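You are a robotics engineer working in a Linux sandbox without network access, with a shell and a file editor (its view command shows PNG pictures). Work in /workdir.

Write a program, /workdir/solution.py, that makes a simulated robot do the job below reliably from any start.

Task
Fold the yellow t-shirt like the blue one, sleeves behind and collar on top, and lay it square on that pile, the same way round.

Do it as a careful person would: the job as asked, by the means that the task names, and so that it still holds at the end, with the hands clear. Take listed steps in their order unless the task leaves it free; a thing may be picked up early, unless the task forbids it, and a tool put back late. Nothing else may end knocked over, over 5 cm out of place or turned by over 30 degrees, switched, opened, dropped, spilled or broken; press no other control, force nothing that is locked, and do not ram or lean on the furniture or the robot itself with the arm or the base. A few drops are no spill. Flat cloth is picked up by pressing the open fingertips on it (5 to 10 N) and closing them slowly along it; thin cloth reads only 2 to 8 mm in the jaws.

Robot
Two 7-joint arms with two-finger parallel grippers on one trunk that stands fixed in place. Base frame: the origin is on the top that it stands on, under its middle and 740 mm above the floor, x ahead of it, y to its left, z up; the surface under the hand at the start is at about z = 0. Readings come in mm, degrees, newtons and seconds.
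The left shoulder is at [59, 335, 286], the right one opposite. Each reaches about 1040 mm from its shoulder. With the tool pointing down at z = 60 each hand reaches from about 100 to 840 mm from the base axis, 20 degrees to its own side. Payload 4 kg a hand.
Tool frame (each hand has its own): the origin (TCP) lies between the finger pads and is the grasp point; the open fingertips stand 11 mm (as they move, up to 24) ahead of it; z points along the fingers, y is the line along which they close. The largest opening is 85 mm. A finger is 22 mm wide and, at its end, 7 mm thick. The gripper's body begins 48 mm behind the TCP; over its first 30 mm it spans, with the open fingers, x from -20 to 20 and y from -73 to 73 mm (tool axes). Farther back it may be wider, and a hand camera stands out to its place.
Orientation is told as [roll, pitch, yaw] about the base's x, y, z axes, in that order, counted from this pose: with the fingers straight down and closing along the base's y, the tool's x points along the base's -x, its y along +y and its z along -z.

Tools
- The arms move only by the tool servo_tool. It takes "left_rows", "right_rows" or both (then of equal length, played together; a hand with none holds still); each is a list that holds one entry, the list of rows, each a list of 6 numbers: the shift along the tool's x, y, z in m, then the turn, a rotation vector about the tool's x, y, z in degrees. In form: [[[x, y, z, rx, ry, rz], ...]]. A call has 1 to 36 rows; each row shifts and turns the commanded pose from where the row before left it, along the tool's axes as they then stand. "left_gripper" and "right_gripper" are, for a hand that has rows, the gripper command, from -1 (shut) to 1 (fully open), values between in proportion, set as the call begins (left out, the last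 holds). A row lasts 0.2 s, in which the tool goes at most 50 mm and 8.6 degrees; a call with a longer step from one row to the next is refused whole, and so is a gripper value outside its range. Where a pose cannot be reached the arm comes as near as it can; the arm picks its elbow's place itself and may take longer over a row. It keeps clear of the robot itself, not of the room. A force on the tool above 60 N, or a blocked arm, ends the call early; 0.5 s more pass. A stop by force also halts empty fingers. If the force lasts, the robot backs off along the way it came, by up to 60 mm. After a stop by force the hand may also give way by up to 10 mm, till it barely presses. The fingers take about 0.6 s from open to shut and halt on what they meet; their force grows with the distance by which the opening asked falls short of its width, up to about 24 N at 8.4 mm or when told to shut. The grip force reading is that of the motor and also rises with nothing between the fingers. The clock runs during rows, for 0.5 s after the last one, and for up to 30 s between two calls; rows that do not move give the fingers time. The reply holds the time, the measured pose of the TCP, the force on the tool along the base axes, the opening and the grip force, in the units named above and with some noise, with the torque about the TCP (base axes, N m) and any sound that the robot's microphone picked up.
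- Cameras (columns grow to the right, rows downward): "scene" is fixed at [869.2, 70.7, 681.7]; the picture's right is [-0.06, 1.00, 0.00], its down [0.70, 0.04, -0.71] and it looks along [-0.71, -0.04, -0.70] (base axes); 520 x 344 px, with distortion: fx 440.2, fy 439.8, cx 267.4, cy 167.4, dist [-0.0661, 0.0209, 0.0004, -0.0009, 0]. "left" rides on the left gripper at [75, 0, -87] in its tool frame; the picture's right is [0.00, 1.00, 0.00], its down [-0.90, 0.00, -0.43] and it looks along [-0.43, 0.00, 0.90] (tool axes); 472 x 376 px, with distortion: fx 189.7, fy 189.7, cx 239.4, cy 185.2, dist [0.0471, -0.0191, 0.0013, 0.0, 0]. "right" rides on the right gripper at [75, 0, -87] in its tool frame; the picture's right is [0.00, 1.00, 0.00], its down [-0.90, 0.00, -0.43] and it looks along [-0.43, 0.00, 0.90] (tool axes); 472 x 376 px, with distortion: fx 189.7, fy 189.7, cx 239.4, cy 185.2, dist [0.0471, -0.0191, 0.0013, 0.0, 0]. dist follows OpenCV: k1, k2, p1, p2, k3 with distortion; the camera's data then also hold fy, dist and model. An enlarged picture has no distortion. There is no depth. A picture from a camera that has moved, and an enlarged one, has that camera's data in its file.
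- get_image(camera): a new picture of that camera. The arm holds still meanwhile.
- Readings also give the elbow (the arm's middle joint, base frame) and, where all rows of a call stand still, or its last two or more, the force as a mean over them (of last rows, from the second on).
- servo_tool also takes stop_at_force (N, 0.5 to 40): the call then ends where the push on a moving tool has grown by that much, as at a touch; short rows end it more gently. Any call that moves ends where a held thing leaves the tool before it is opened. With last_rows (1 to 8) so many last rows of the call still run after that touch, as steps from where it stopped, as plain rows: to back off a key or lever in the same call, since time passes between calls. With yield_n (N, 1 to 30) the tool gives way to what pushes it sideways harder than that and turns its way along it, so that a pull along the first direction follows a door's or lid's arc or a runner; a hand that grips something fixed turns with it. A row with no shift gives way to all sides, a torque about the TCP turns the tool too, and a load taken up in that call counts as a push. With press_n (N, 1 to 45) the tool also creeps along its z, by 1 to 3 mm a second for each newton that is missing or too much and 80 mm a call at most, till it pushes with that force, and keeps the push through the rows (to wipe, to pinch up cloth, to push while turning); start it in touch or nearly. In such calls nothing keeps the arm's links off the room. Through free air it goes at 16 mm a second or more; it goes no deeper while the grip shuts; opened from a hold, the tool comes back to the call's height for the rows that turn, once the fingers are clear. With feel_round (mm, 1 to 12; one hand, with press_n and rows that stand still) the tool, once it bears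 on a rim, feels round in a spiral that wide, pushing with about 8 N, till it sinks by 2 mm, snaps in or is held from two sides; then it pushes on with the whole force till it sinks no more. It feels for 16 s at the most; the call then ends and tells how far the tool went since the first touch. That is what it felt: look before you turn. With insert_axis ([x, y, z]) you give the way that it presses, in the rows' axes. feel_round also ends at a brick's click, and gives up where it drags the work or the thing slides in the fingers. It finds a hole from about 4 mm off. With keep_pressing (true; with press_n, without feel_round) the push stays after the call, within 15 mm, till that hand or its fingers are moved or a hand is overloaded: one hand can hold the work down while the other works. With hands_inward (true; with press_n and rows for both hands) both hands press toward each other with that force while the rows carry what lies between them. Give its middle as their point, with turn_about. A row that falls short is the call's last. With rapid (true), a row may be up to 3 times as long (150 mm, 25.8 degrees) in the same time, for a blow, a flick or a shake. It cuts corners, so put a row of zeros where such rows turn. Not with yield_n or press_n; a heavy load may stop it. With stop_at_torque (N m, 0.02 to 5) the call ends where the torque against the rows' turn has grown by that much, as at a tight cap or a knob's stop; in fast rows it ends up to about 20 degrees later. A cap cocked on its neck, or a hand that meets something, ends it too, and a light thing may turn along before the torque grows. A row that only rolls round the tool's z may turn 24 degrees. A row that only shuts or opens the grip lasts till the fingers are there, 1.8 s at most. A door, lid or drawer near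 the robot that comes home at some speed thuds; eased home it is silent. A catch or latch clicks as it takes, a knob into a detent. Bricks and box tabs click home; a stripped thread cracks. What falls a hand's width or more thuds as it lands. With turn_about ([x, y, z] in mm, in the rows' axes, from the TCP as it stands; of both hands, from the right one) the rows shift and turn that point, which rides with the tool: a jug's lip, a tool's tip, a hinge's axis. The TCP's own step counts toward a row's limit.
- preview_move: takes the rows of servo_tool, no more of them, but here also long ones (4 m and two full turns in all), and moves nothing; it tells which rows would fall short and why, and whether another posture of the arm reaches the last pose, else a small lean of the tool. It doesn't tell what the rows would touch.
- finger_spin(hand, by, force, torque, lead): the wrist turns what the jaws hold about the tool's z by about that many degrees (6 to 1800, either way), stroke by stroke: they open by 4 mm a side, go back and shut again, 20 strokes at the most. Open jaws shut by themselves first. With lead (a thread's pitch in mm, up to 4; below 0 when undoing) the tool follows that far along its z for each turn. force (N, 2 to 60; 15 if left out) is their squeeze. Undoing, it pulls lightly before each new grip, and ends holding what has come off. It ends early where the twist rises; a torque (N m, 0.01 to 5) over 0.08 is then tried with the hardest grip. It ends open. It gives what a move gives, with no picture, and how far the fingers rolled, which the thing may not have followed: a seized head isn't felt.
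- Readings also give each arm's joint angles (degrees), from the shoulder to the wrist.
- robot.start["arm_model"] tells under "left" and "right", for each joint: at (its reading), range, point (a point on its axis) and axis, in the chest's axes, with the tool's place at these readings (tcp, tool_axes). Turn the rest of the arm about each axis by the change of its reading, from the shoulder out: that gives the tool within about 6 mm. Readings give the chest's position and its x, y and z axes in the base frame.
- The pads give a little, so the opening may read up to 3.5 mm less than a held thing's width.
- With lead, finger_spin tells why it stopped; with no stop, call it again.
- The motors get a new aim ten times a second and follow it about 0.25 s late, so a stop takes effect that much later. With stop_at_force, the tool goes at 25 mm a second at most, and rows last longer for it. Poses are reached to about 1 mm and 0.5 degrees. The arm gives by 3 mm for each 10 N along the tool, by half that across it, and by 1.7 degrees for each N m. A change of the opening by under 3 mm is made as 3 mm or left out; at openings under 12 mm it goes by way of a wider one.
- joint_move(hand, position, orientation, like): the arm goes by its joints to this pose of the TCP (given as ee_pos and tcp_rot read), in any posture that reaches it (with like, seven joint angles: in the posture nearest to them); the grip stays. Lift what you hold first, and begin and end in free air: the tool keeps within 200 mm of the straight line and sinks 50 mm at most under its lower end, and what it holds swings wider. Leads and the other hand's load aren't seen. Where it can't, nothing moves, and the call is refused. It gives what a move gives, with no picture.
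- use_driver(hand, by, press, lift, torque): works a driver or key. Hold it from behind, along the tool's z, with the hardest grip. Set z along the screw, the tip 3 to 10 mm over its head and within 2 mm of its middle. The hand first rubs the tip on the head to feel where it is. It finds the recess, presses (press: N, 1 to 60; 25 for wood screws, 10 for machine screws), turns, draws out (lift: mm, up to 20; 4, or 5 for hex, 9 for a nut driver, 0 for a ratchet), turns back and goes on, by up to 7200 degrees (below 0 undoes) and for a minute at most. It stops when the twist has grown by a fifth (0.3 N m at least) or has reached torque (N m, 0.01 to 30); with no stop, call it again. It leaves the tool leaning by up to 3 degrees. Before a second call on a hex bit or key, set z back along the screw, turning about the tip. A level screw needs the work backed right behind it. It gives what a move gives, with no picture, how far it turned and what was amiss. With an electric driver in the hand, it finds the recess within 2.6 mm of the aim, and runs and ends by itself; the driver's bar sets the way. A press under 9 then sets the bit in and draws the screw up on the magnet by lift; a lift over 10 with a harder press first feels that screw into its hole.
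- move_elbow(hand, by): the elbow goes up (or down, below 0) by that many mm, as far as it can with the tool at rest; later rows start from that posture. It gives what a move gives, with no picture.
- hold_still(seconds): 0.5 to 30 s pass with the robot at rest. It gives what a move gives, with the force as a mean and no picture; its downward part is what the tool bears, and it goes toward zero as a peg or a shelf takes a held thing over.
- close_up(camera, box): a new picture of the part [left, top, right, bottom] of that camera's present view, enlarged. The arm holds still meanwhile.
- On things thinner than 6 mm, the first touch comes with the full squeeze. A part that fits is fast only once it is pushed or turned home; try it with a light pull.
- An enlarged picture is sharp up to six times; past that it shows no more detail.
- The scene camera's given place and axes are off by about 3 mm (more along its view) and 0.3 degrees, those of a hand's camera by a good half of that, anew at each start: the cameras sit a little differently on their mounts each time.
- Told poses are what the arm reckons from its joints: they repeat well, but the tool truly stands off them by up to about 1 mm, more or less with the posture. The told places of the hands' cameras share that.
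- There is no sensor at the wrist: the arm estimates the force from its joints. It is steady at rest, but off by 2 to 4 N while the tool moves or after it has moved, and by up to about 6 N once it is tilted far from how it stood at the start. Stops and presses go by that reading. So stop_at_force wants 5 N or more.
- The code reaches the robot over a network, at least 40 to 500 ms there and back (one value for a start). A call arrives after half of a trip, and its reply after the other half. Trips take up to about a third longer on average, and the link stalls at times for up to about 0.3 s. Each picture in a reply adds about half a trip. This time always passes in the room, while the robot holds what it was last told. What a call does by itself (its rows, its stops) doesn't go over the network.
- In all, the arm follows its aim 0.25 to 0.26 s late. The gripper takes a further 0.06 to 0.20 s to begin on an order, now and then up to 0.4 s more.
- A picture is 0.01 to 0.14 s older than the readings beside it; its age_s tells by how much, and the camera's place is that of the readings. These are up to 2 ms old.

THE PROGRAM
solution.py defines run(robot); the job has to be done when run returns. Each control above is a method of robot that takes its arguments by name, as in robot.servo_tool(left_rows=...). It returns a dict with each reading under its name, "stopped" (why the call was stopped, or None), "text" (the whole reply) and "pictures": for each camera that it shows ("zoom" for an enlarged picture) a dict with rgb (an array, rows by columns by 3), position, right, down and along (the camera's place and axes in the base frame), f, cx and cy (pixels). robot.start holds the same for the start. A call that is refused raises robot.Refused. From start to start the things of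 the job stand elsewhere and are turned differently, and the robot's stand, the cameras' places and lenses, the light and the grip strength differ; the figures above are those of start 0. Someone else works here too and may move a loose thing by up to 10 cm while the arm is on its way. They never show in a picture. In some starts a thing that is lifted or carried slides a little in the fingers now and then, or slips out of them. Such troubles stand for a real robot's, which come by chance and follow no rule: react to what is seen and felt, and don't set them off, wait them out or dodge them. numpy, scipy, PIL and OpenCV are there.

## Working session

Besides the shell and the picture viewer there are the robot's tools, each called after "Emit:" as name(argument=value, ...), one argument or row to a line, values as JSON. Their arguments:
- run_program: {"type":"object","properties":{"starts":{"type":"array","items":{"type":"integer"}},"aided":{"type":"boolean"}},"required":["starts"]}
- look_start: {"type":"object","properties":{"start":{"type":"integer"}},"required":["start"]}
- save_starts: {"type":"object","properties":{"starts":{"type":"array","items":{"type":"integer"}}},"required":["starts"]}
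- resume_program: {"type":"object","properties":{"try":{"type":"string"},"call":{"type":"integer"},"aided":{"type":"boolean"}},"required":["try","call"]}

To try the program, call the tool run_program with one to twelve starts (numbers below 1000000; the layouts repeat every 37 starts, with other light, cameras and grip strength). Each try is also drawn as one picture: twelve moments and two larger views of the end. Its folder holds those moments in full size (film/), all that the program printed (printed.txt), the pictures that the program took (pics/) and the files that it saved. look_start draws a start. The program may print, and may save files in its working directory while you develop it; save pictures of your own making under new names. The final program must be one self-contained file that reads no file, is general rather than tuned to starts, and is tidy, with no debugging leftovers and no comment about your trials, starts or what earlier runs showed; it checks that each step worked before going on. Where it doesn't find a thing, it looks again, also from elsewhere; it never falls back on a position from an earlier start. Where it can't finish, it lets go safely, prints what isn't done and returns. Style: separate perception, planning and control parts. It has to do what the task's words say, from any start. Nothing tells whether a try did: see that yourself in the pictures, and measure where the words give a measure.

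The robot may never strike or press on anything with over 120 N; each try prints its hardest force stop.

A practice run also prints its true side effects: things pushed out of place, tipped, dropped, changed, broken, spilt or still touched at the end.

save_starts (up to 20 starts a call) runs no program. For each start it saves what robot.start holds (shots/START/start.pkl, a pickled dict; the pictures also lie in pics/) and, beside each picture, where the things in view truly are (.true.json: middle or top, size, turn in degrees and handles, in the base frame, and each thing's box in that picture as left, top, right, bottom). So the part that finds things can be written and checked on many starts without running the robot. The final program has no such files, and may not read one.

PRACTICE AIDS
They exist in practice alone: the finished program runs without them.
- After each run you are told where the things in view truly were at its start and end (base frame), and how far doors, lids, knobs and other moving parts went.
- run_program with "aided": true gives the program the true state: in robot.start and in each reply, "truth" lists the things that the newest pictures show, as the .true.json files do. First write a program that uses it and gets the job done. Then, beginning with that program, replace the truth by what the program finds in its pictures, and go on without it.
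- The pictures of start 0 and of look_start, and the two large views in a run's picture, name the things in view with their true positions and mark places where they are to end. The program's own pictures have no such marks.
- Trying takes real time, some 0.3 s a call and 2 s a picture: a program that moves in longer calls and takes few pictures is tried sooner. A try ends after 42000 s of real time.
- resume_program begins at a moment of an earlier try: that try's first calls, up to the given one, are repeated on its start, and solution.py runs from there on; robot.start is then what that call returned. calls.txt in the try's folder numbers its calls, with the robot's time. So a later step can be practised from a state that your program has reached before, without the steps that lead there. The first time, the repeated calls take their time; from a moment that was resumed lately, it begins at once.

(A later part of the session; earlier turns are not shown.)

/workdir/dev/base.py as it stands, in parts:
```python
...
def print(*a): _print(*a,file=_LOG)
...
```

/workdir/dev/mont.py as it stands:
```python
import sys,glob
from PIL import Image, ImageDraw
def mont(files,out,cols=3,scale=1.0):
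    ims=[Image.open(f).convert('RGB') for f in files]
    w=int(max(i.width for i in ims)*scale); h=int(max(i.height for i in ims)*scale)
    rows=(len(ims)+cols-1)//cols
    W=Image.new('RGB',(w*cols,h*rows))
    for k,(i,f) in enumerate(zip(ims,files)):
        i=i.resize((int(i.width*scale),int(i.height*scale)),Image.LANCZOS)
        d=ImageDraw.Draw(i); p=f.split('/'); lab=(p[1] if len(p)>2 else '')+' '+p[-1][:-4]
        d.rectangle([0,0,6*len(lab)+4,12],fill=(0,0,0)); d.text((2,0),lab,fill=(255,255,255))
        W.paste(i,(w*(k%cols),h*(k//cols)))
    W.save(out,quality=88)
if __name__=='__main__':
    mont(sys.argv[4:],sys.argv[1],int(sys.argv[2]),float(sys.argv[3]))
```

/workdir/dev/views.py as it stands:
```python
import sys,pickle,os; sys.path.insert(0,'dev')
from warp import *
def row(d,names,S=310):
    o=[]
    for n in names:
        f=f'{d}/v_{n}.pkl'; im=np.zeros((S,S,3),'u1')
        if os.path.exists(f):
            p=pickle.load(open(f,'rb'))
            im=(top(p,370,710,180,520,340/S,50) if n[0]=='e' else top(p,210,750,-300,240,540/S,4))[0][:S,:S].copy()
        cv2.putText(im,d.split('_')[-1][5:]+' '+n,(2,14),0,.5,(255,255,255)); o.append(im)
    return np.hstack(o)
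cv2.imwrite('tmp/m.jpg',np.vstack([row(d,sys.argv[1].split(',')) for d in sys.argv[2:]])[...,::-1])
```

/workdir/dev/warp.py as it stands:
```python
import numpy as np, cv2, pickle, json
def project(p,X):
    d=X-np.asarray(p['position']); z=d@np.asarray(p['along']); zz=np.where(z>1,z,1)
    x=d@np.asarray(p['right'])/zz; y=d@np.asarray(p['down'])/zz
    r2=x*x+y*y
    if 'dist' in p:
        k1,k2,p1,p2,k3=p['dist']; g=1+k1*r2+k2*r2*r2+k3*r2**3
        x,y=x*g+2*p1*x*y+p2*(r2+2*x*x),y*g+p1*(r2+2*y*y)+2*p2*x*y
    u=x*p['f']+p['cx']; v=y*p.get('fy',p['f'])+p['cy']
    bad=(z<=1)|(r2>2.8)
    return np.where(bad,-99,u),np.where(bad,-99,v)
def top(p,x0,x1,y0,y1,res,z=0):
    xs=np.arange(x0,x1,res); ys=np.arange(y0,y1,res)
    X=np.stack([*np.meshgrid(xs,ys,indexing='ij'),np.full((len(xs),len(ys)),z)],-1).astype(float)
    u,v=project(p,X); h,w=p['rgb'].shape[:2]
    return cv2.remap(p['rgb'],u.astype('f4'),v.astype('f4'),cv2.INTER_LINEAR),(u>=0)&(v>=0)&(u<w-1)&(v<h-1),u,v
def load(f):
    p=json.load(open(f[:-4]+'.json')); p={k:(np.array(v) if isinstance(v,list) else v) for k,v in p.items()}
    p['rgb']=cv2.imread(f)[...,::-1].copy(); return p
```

```bash
cd /workdir; python3 dev/views.py b,c1,c,d,e runs/015_start37 runs/015_start74 runs/015_start111 runs/015_start148; cat > dev/lg2.sh <<'EOF'
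#!/bin/bash
# short log: events, grips, truth
for d in "$@"; do echo "--- $d"; python3 - $d <<'PY'
import sys,re
for l in open(sys.argv[1]+'/log.txt'):
    l=l.rstrip()
    if l.startswith('#'):
        if 'servo' in l and ('stop None' not in l): print(l[:250])
        elif 'servo' in l and re.search(r'g(2|3)\d',l): print('   ',l.split()[1],*re.findall(r'F\[[^]]*, ([-\d.]+)\] (w[\d.]+)',l),end='')
        continue
    if 'order' in l: continue
    l=re.sub(r"[' ]|\.0\b","",l) if l.startswith('   Y') else re.sub(r'(\.\d)\d+',r'\1',l)
    print(l[:230].replace('own_corners','oc').replace('lies_open','op'))
PY
done | sed "s/'//g"
EOF
chmod +x dev/lg2.sh; dev/lg2.sh runs/015_start37 runs/015_start74 runs/015_start111 runs/015_start148
```

```text
--- runs/015_start37
    3 (6.4, w6.1) (6.6, w3.2)    4 (1.5, w6.1) (-1.1, w3.2)Y{centre:[409,-67,7],top_z:27,oc:[[620,-180,2],[558,113,2],[340,139,6],[332,-320,1]],op:0.67,neck:[435,-92,2]}
== hem cost 0.9
    10 (3.1, w2.9) (0.3, w2.3)    11 (0.0, w2.9) (0.7, w2.3)   joints off [4, 0]
   posture off 24.7 [-2.8e+01  2.6e-01 -9.9e-13  1.0e+02
  4.4e-15  7.6e+01  2.8e+01] [-4.6, -0.5, 24.7, 103.9, 0.2, 76.3, 29.2]
Y{centre:[449,-32,3],top_z:14,oc:[[229,-183,11],[230,120,14],[564,202,1],[547,-275,1]],op:0.98,neck:[648,-40,2]}
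sleeve 235.4 122.6 hem 148.9 425.0
== side cost 1.3
    20 (4.8, w2.3) (3.0, w2.3)    21 (0.5, w2.3) (0.8, w2.0)   joints off [1, 3]
Y{centre:[445,-8,5],top_z:33,oc:[[229,-53,18],[223,109,14],[556,195,1],[546,17,14]],op:0.72,neck:[642,-47,2]}
sleeve 222.2 115.9 hem 137.5 428.1
== side cost 0.1
    30 (6.4, w2.3) (2.1, w2.9)    31 (1.2, w2.3) (-2.1, w2.9)   joints off [1, 3]
Y{centre:[443,-28,8],top_z:34,oc:[[230,-36,8],[225,5,16],[542,-66,26],[544,23,9]],op:0.5,neck:[641,-40,2]}
strip -3.6 79.5 446.9 5.9
== half cost 1.2
    40 (8.7, w3.2) (6.5, w2.3)    41 (-2.1, w3.2) (-1.1, w2.3)   joints off [5, 4]
Y{centre:[526,-29,13],top_z:36,oc:[[634,-53,4],[639,7,5],[534,-65,21],[533,28,7]],op:0.26,neck:[630,-37,2]}
pack -1.4 73.2 231.8 12.8
== carry cost 3.6
    50 (10.0, w6.1) (7.4, w6.1)    51 (0.0, w6.1) (-1.5, w5.5)Y{centre:[421,409,168],top_z:271,oc:[[410,358,60],[453,443,59],[408,372,143],[441,465,144]],op:0.09,neck:[412,403,52]}
    53 (2.3, w6.1) (-1.5, w5.2)   joints off [4, 2]
Y{centre:[567,339,59],top_z:89,oc:[[475,322,46],[516,424,45],[535,316,70],[559,408,73]],op:0.25,neck:[463,386,43]}
--- runs/015_start74
Y{centre:[411,-46,7],top_z:28,oc:[[608,-180,2],[568,118,2],[348,153,7],[328,-298,1]],op:0.64,neck:[441,-73,2]}
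== hem cost 0.9
    10 (2.6, w3.8) (4.7, w2.4)    11 (-0.4, w3.5) (2.0, w2.4)   joints off [0, 3]
   posture off 34.5 [-2.8e+01  2.6e-01 -9.9e-13  1.0e+02
  4.4e-15  7.6e+01  2.8e+01] [5.1, -0.7, 34.5, 104.1, 0.3, 76.4, 29.3]
Y{centre:[409,-25,5],top_z:27,oc:[[246,-179,14],[244,104,18],[466,186,7],[501,-247,1]],op:0.85,neck:[609,-16,2]}
sleeve 214.9 134.3 hem 152.2 387.7
== side cost 1.5
    20 (3.1, w3.1) (15.9, w3.1)    21 (-0.3, w3.1) (0.7, w2.8)   joints off [4, 2]
Y{centre:[405,0,7],top_z:37,oc:[[228,-63,9],[248,100,14],[465,186,7],[480,21,17]],op:0.66,neck:[608,-16,2]}
sleeve 204.9 144.2 hem 140.6 384.7
== side cost 0.1
    30 (10.0, w3.5) (3.9, w2.8)    31 (0.7, w3.5) (0.8, w2.8)   joints off [0, 4]
Y{centre:[404,-20,9],top_z:46,oc:[[225,-58,9],[251,2,22],[475,-39,15],[475,20,14]],op:0.49,neck:[605,-15,2]}
strip -0.8 72.9 406.8 1.6
== half cost 0.7
    40 (14.5, w0.3) (18.1, w4.5)# 41 servo_tool 39.5s clock 157.4 rows 14 stop stopped in row 10 (left hand): the held thing left the tool; the commanded pose is now the measured one l [450, 54, 138, 93, -21, -1] z137.8 F[-1.9, -2.0, -1.1] w0.0 g21.6 r [459, -94, 140, -87, -20, -1]
    TEXT [stopped in row 10 (left hand): the held thing left the tool; the commanded pose is now the measured one]
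   joints off [7, 4]
Y{centre:[443,-25,14],top_z:62,oc:[[504,-38,18],[423,-9,26],[467,-42,14],[465,18,13]],op:0.32,neck:[595,-18,2]}
pack 5.1 0 274.0 12.5
== carry cost 0.5
    49 (7.0, w2.1)    50 (-1.6, w2.1)Y{centre:[415,423,108],top_z:259,oc:[[410,373,33],[468,464,126],[401,509,9],[307,415,4]],op:0.17,neck:[516,358,51]}
    52 (-3.5, w1.8)   joints off [6]
Y{centre:[511,373,57],top_z:99,oc:[[428,371,53],[593,401,60],[461,470,22],[347,345,10]],op:0.26,neck:[523,359,50]}
--- runs/015_start111
    3 (5.8, w6.5) (7.9, w3.0)    4 (1.2, w6.1) (0.3, w3.0)Y{centre:[411,-68,7],top_z:27,oc:[[619,-182,2],[560,116,2],[341,129,1],[331,-318,9]],op:0.66,neck:[411,-86,2]}
== hem cost 0.9
    10 (3.2, w1.5) (5.1, w1.9)    11 (0.5, w1.5) (2.7, w1.9)   joints off [1, 0]
   posture off 38.8 [-2.8e+01  2.6e-01 -9.9e-13  1.0e+02
  4.4e-15  7.6e+01  2.8e+01] [9.8, -0.8, 38.8, 104.2, 0.5, 76.3, 28.7]
Y{centre:[469,-29,4],top_z:26,oc:[[248,-192,6],[251,116,5],[576,203,4],[592,-232,15]],op:0.95,neck:[670,-34,2]}
sleeve 202.9 98.9 hem 145.6 422.8
== side cost 0.4
    20 (8.8, w6.5) (6.7, w3.0)    21 (0.5, w3.4) (1.0, w2.7)   joints off [2, 1]
   posture off 16.5 [-2.8e+01  2.6e-01 -9.9e-13  1.0e+02
  4.4e-15  7.6e+01  2.8e+01] [-12.7, 0.1, 16.5, 103.4, 0.1, 76.5, 29.1]
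Y{centre:[465,-6,6],top_z:31,oc:[[251,-42,16],[246,108,5],[573,198,5],[587,-8,16]],op:0.72,neck:[665,-42,2]}
sleeve 214.2 109.6 hem 124.4 427.5
== side cost 0.1
   REFUSED right it found no way there; nothing moved
   posture off 22.8 [-2.8e+01  2.6e-01 -9.9e-13  1.0e+02
  4.4e-15  7.6e+01  2.8e+01] [-6.7, -0.2, 22.8, 103.6, -0.1, 76.7, 29.5]
   posture off 16.5 [-2.8e+01  2.6e-01 -9.9e-13  1.0e+02
  4.4e-15  7.6e+01  2.8e+01] [-12.7, 0.0, 16.5, 103.4, 0.2, 76.7, 29.1]
   posture off 22.8 [-2.8e+01  2.6e-01 -9.9e-13  1.0e+02
  4.4e-15  7.6e+01  2.8e+01] [-6.7, -0.2, 22.8, 103.6, 0.0, 76.6, 29.5]
    34 (6.8, w3.0) (5.2, w3.0)    35 (-0.2, w2.7) (1.8, w3.0)   joints off [2, 1]
Y{centre:[464,-29,9],top_z:37,oc:[[253,-34,16],[248,20,16],[578,-64,25],[585,1,15]],op:0.48,neck:[664,-30,2]}
strip -4.9 70.4 441.2 5.2
== half cost 0.1
    44 (9.2, w3.4) (9.5, w3.4)    45 (0.2, w3.0) (2.3, w3.4)   joints off [3, 4]
Y{centre:[547,-31,14],top_z:37,oc:[[644,-32,4],[653,8,12],[572,-73,17],[574,-2,10]],op:0.24,neck:[655,-36,2]}
pack 3.0 69.3 222.7 13.0
== carry cost 2.5
    54 (7.4, w8.7) (7.7, w7.6)    55 (1.7, w8.4) (1.4, w7.6)Y{centre:[423,411,184],top_z:278,oc:[[424,378,81],[467,446,82],[408,368,156],[426,441,155]],op:0.09,neck:[415,419,63]}
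    57 (1.9, w8.0) (2.9, w7.6)   joints off [2, 4]
Y{centre:[597,328,52],top_z:84,oc:[[506,338,47],[547,410,44],[546,306,64],[573,376,63]],op:0.25,neck:[493,383,43]}
--- runs/015_start148
Y{centre:[408,-37,7],top_z:27,oc:[[599,-179,2],[575,117,3],[352,160,1],[320,-286,1]],op:0.65,neck:[416,-59,2]}
== hem cost 0.9
    10 (2.8, w5.6) (2.4, w2.0)    11 (0.3, w5.6) (0.1, w2.0)   joints off [2, 4]
   posture off 31.7 [-2.8e+01  2.6e-01 -9.9e-13  1.0e+02
  4.4e-15  7.6e+01  2.8e+01] [2.1, -0.5, 31.7, 103.9, 0.0, 76.5, 29.6]
Y{centre:[443,-17,6],top_z:30,oc:[[250,-180,21],[248,107,15],[474,149,4],[515,-202,1]],op:0.82,neck:[645,0,2]}
sleeve 190.2 54.9 hem 31.5 319.0
== side cost 13.3
   REFUSED right it found no way there; nothing moved
   posture off 31.5 [-2.8e+01  2.6e-01 -9.9e-13  1.0e+02
  4.4e-15  7.6e+01  2.8e+01] [2.3, -0.3, 31.5, 103.7, 0.4, 76.7, 29.1]
   REFUSED right it found no way there; nothing moved
    22 (2.8, w3.6) (3.4, w4.8)# 23 servo_tool 21.3s clock 88.8 rows 8 stop stopped in row 3 (right hand): the force on the tool passed its limit at 75 N (the readings are from after the stop); the commanded pose is now the measured one l [597, -107, 77, 6, 1, -5] z76.6 F[2.4, 1.9
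    TEXT [stops so far: 1, the hardest at 75 N, stopped in row 3 (right hand): the force on the tool passed its limit at 75 N (the readings are from after the stop); the commanded pose is now the measured one]
    TEXT [stops so far: 1, the hardest at 75 N]
   joints off [1, 3]
    TEXT [stops so far: 1, the hardest at 75 N]
    TEXT [stops so far: 1, the hardest at 75 N]
Y{centre:[449,-49,8],top_z:43,oc:[[304,-251,15],[249,-26,14],[435,145,3],[558,-158,1]],op:0.73,neck:[634,38,2]}
sleeve 81.0 132.3 hem 106.2 189.9
== side cost 41.4
    TEXT [stops so far: 1, the hardest at 75 N]
    TEXT [stops so far: 1, the hardest at 75 N]
    TEXT [stops so far: 1, the hardest at 75 N]
    TEXT [stops so far: 1, the hardest at 75 N]
   REFUSED right it found no way there; nothing moved
    TEXT [right hand out of reach, approached as far as the arm can: row 11 (row 11: the arm would meet the other arm; short by 23.0 mm and 6.0 degrees), stops so far: 1, the hardest at 75 N]
    34 (-12.9, w0.0) (10.1, w0.0)    TEXT [left hand out of reach, approached as far as the arm can: row 1 (row 1: the arm would meet the other arm; short by 4.0 mm and 0.0 degrees), right hand out of reach, approached as far as the arm can: row 1 (row 1: the 
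    35 (-12.9, w0.0) (10.1, w0.0)    TEXT [left hand out of reach, approached as far as the arm can: row 1 (row 1: the arm would meet the other arm; short by 11.0 mm and 2.0 degrees), right hand out of reach, approached as far as the arm can: row 1 (row 1: the
    TEXT [left hand out of reach, approached as far as the arm can: row 1 (row 1: the arm would meet the other arm; short by 6.0 mm and 16.0 degrees), stops so far: 1, the hardest at 75 N]
   joints off [48, 50]
   REFUSED right it found no way there; nothing moved
    TEXT [stops so far: 1, the hardest at 75 N]
    TEXT [stops so far: 1, the hardest at 75 N]
    TEXT [stops so far: 1, the hardest at 75 N]
    TEXT [stops so far: 1, the hardest at 75 N]
    TEXT [stops so far: 1, the hardest at 75 N]
Y{centre:[449,-49,8],top_z:43,oc:[[304,-251,15],[249,-26,14],[435,145,3],[558,-158,1]],op:0.73,neck:[634,38,2]}
strip 25.3 19.4 300.6 0.3
== half cost 91.0
    TEXT [stops so far: 1, the hardest at 75 N]
    TEXT [stops so far: 1, the hardest at 75 N]
    TEXT [stops so far: 1, the hardest at 75 N]
    TEXT [stops so far: 1, the hardest at 75 N]
   REFUSED right it found no way there; nothing moved
    TEXT [right hand out of reach, approached as far as the arm can: row 9 (row 9: the arm would meet the other arm; short by 18.0 mm and 3.0 degrees), stops so far: 1, the hardest at 75 N]
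    49 (-0.3, w0.0) (-1.2, w0.0)    TEXT [right hand out of reach, approached as far as the arm can: row 1 (row 1: the arm would meet the other arm; short by 45.0 mm and 6.0 degrees), stops so far: 1, the hardest at 75 N]
    50 (-0.7, w0.0) (-0.9, w0.0)    TEXT [right hand out of reach, approached as far as the arm can: row 1 (row 1: the arm would meet the other arm; short by 40.0 mm and 5.0 degrees), stops so far: 1, the hardest at 75 N]
    TEXT [left hand out of reach, approached as far as the arm can: row 9 (row 9: the arm would meet the other arm; short by 39.0 mm and 5.0 degrees), stops so far: 1, the hardest at 75 N]
   joints off [7, 12]
    TEXT [stops so far: 1, the hardest at 75 N]
    TEXT [stops so far: 1, the hardest at 75 N]
Y{centre:[456,-39,8],top_z:43,oc:[[302,-245,15],[271,33,14],[443,141,2],[558,-158,1]],op:0.73,neck:[639,34,2]}
pack 9.2 8.8 291.1 -2.0
== carry cost 152.9
    TEXT [stops so far: 1, the hardest at 75 N]
    TEXT [stops so far: 1, the hardest at 75 N]
    TEXT [stops so far: 1, the hardest at 75 N]
    TEXT [stops so far: 1, the hardest at 75 N]
   REFUSED right it found no way there; nothing moved
    TEXT [right hand out of reach, approached as far as the arm can: row 9 (row 9: the arm would meet the other arm; short by 43.0 mm and 6.0 degrees), stops so far: 1, the hardest at 75 N]
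    61 (0.9, w0.0) (-1.4, w0.0)    TEXT [right hand out of reach, approached as far as the arm can: row 1 (row 1: the arm would meet the other arm; short by 19.0 mm and 2.0 degrees), stops so far: 1, the hardest at 75 N]
    62 (0.9, w0.0) (-1.3, w0.0)    TEXT [left hand out of reach, approached as far as the arm can: row 1 (row 1: the arm would meet the other arm; short by 12.0 mm and 1.0 degrees), right hand out of reach, approached as far as the arm can: row 1 (row 1: the
Y{centre:[456,-39,8],top_z:43,oc:[[302,-245,15],[271,33,14],[443,141,2],[558,-158,1]],op:0.73,neck:[639,34,2]}
    64 (-0.6, w0.0) (-2.8, w0.0)    TEXT [stops so far: 1, the hardest at 75 N]
# 65 servo_tool 1.4s clock 235.2 rows 7 stop stopped in row 3 (right hand): the arm was blocked (hand on the other arm); the commanded pose is now the measured one l [646, 316, 95, 66, -22, 11] z95.0 F[0.2, -0.4, -0.8] w30.0 g0.0 r [608, 270, 90, -11
    TEXT [stops so far: 2, the hardest at 75 N, stopped in row 3 (right hand): the arm was blocked (hand on the other arm); the commanded pose is now the measured one]
   joints off [22, 17]
   REFUSED left it found no way there; nothing moved
    TEXT [stops so far: 2, the hardest at 75 N]
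    TEXT [stops so far: 2, the hardest at 75 N]
    TEXT [stops so far: 2, the hardest at 75 N]
Y{centre:[456,-39,8],top_z:43,oc:[[302,-245,15],[271,33,14],[443,141,2],[558,-158,1]],op:0.73,neck:[639,34,2]}
    TEXT [stops so far: 2, the hardest at 75 N]
```

View /workdir/tmp/m.jpg

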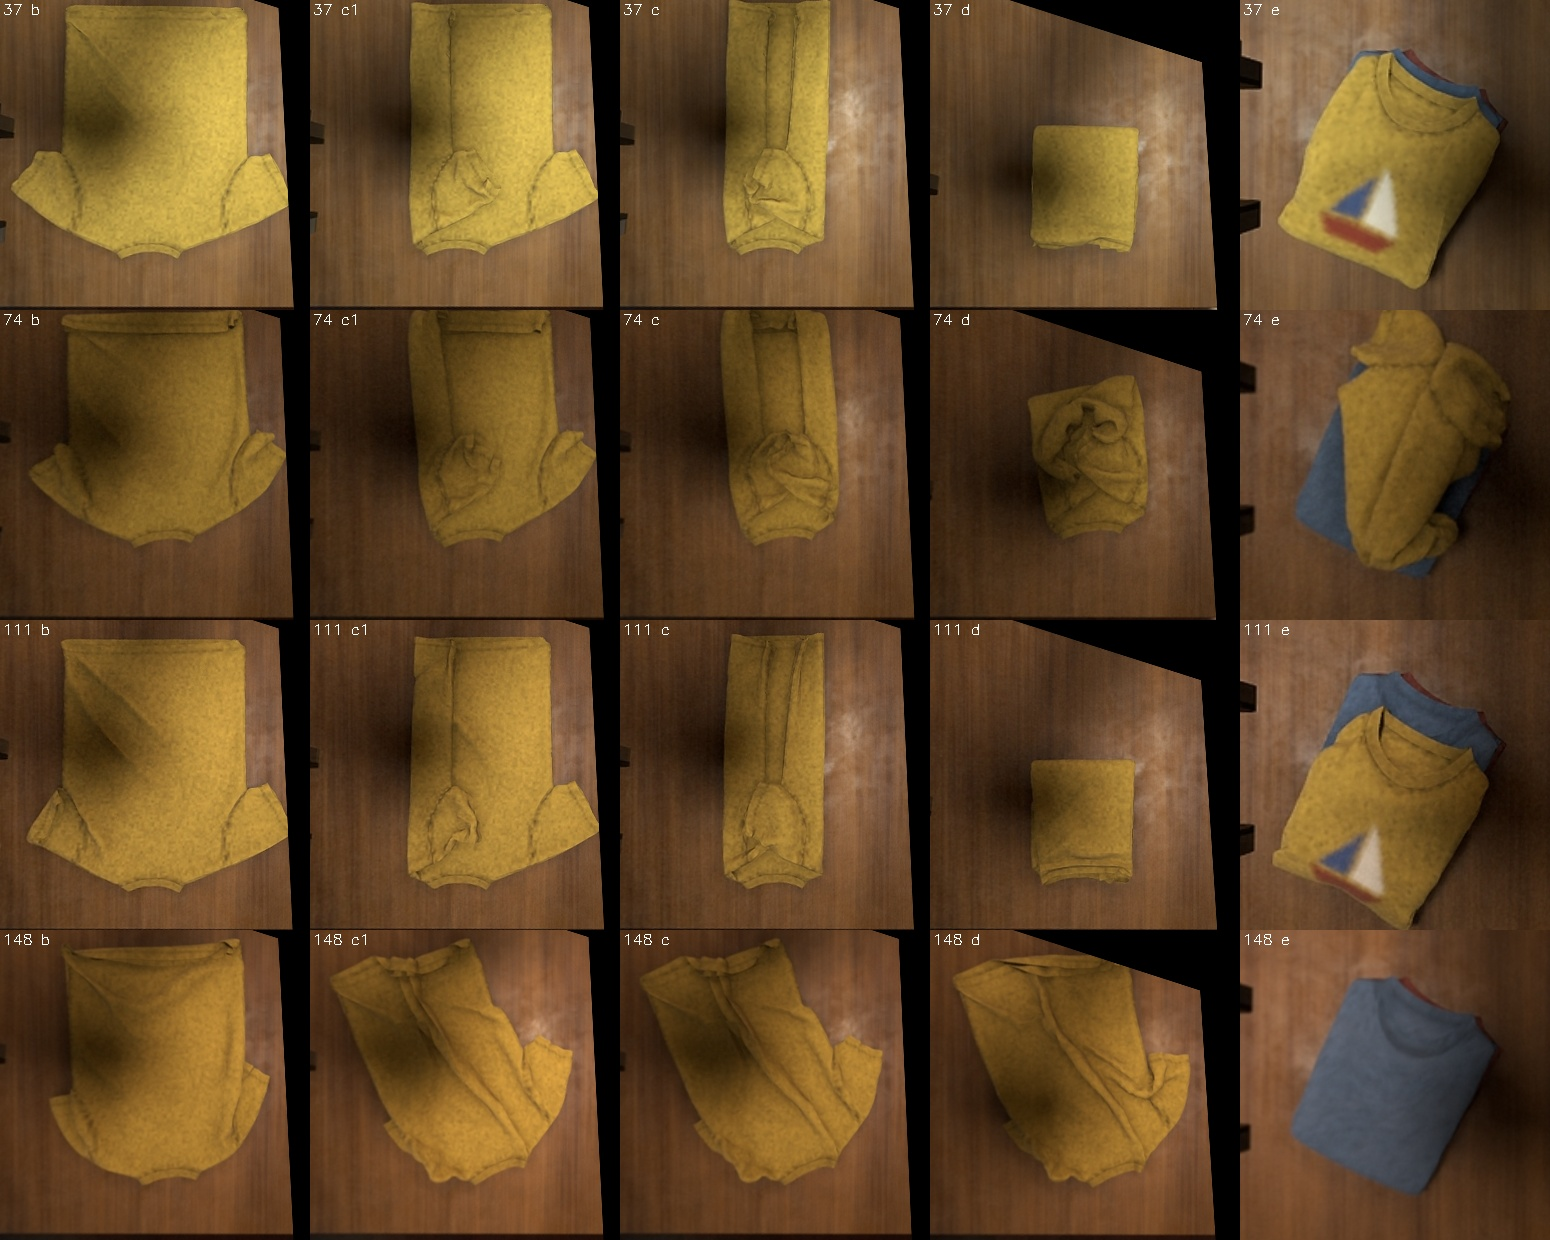

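```bash
cd /workdir
for s in 37 111; do ls runs/015_start$s/pics/*.png | tail -12 | tr '\n' ' '; echo; done
A=$(ls runs/015_start37/pics/*zoom.png | tail -1); B=$(ls runs/015_start111/pics/*zoom.png | tail -1); C=$(ls runs/015_start37/pics/*scene.png | tail -2); D=$(ls runs/015_start111/pics/*scene.png | tail -2); python3 dev/mont.py tmp/m.jpg 3 1 $A $C $B $D
```

```text
runs/015_start37/pics/023_zoom.png runs/015_start37/pics/036_left.png runs/015_start37/pics/037_zoom.png runs/015_start37/pics/050_left.png runs/015_start37/pics/051_zoom.png runs/015_start37/pics/064_left.png runs/015_start37/pics/065_zoom.png runs/015_start37/pics/073_scene.png runs/015_start37/pics/079_left.png runs/015_start37/pics/080_zoom.png runs/015_start37/pics/081_scene.png runs/015_start37/pics/084_zoom.png 
runs/015_start111/pics/022_zoom.png runs/015_start111/pics/036_left.png runs/015_start111/pics/037_zoom.png runs/015_start111/pics/057_left.png runs/015_start111/pics/058_zoom.png runs/015_start111/pics/071_left.png runs/015_start111/pics/072_zoom.png runs/015_start111/pics/079_scene.png runs/015_start111/pics/085_left.png runs/015_start111/pics/086_zoom.png runs/015_start111/pics/087_scene.png runs/015_start111/pics/090_zoom.png 
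```

View /workdir/tmp/m.jpg

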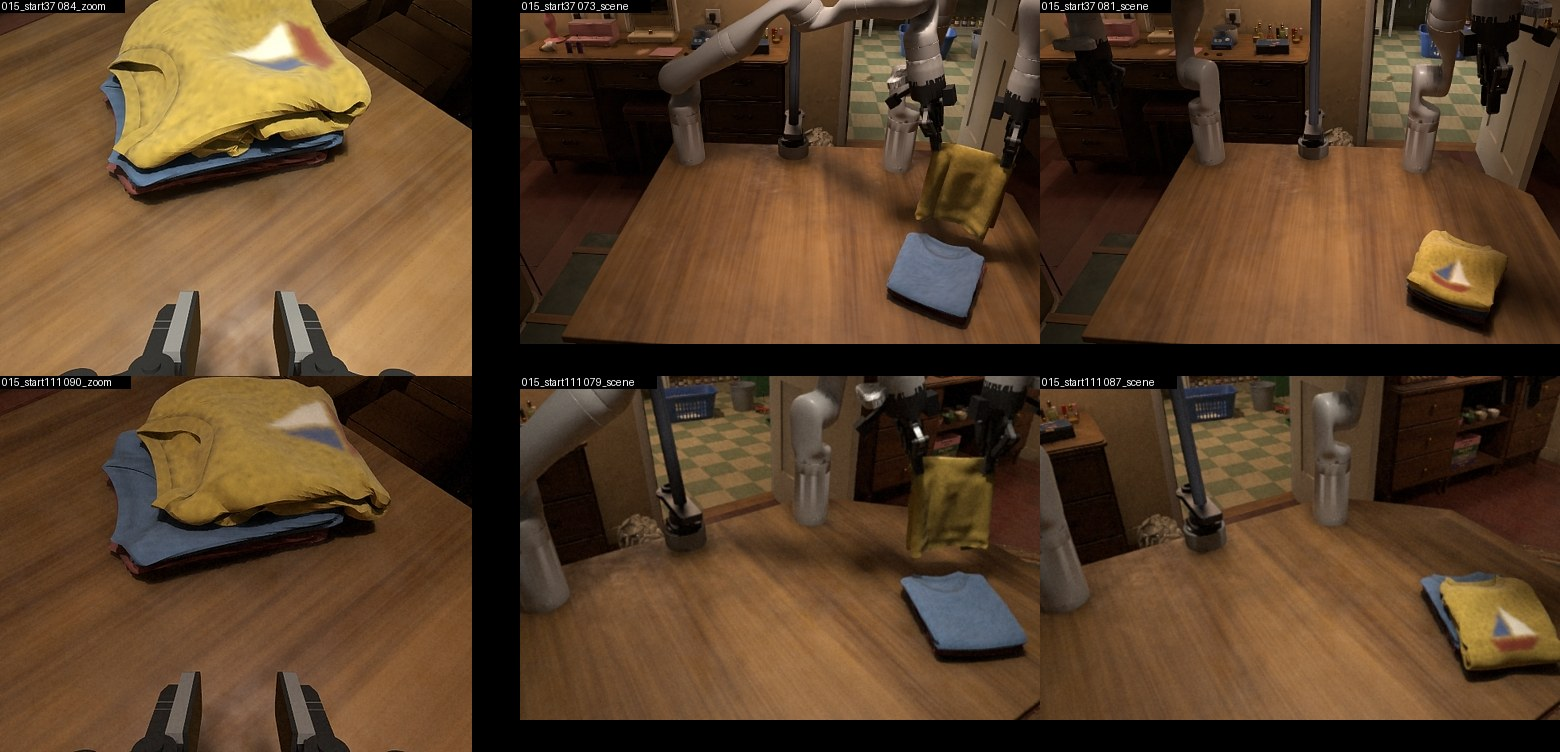

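```bash
cd /workdir; cat > tmp/col.py <<'EOF'
import sys,pickle,glob; sys.path.insert(0,'dev')
from warp import *
for d in sorted(glob.glob('runs/01[012]_start*'))[::2]:
    n=int(d.split('start')[1]); P=pickle.load(open(d+'/P.pkl','rb')); T={}
    for p in P:
        for t in p['truth'] or []: T[t['name'].split()[-2]]=t
    if 'yellow' not in T or 'blue' not in T: print(n,'missing',list(T)); continue
    y=np.array(T['yellow']['centre']); bl=np.array(T['blue']['centre']); o=[]
    for p in P[:2]:
        def samp(c,r0,r1,z):
            a=np.linspace(0,6.28,80)[:,None]; r=np.linspace(r0,r1,6); X=np.stack([c[0]+r*np.cos(a),c[1]+r*np.sin(a),0*r*a+z],-1).reshape(-1,3)
            u,v=project(p,X); k=(u>0)&(u<471)&(v>0)&(v<200); return np.median(p['rgb'][v[k].astype(int),u[k].astype(int)],0) if k.sum()>30 else np.zeros(3)+1
        f=lambda c:'%3d,%3d,%3d %.2f %.2f'%(*c,np.log(c[0]/c[1]),np.log(c[1]/c[2]))
        o.append(' | '.join([f(samp(y,20,70,50)),f(samp(y,150,170,0)),f(samp(bl,10,70,42))]))
    print(n,'   ||  '.join(o))
EOF
python3 tmp/col.py
python3 - <<'EOF'
import sys,pickle; sys.path.insert(0,'/workdir/dev')
from warp import *
for s in (37,74,111,148):
  for n in 'bd':
    p=pickle.load(open(f'/workdir/runs/015_start{s}/v_{n}.pkl','rb')); f=lambda c:'%3d,%3d,%3d %.2f %.2f'%(*c,np.log(c[0]/c[1]),np.log(c[1]/c[2]))
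    g=lambda x,y:f(np.median(top(p,x-15,x+15,y-15,y+15,2)[0].reshape(-1,3),0))
    print(s,n,g(480,-60),'|',g(500,30),'|',g(690,-160),'|',g(400,180),p['rgb'].shape,[k for k in p if k!='rgb'] if s==37 and n=='b' else '')
EOF
```

```text
481 missing ['yellow']
483 missing ['yellow']
485 missing ['yellow']
487 missing ['yellow']
489 missing ['yellow']
491 missing ['yellow']
493 missing ['yellow']
495 missing ['yellow']
497 missing ['yellow']
499 missing ['yellow']
501 missing ['yellow']
503 missing ['yellow']
505 missing ['yellow']
507 missing ['yellow']
509 missing ['yellow']
511 missing ['yellow']
513 missing ['yellow']
516 missing ['yellow']
37 b 146,119, 51 0.20 0.85 | 200,170, 76 0.16 0.81 | 118, 87, 54 0.30 0.48 | 148,117, 88 0.24 0.28 (376, 472, 3) ['position', 'right', 'down', 'along', 'f', 'cx', 'cy', 'age_s']
37 d 117, 95, 40 0.21 0.86 | 183,155, 68 0.17 0.82 | 104, 77, 47 0.30 0.49 |  85, 64, 49 0.28 0.27 (376, 472, 3) 
74 b  97, 71, 25 0.31 1.04 | 142,108, 42 0.27 0.94 |  79, 52, 28 0.42 0.62 |  98, 69, 48 0.35 0.36 (376, 472, 3) 
74 d  66, 48, 15 0.32 1.16 | 115, 87, 34 0.28 0.94 |  75, 50, 27 0.41 0.62 |   0,  0,  0 nan nan (376, 472, 3) 
111 b 128, 94, 38 0.31 0.91 | 180,140, 59 0.25 0.86 | 105, 70, 41 0.41 0.53 | 130, 94, 69 0.32 0.31 (376, 472, 3) 
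111 d 109, 80, 31 0.31 0.95 | 164,126, 53 0.26 0.87 |  92, 62, 36 0.39 0.54 |   0,  0,  0 nan nan (376, 472, 3) 
148 b 126, 88, 32 0.36 1.01 | 170,124, 48 0.32 0.95 |  97, 62, 33 0.45 0.63 | 125, 84, 57 0.40 0.39 (376, 472, 3) 
148 d 102, 71, 25 0.36 1.04 | 146,104, 40 0.34 0.96 |  94, 60, 33 0.45 0.60 |   0,  0,  0 nan nan (376, 472, 3) <stdin>:5: RuntimeWarning: invalid value encountered in scalar divide
```

```bash
cd /workdir; wc -l dev/*; ls runs | tail -30
```

```text
  105 dev/base.py
   11 dev/e1.py
   17 dev/e2.py
   35 dev/e3.py
   82 dev/e4.py
   39 dev/e5.py
   49 dev/f1.py
   23 dev/fake.py
   16 dev/k1.py
  143 dev/kin.py
    2 dev/lg.sh
   15 dev/lg2.sh
   15 dev/mont.py
    8 dev/s1.py
   16 dev/sv.py
   12 dev/views.py
   19 dev/warp.py
  607 total
011_start496
011_start497
011_start498
011_start499
011_start500
011_start501
011_start502
011_start503
011_start504
012_start505
012_start506
012_start507
012_start508
012_start509
012_start510
012_start511
012_start512
012_start513
012_start515
012_start516
012_start517
013_start111
013_start148
013_start37
013_start74
014_start37
015_start111
015_start148
015_start37
015_start74
```

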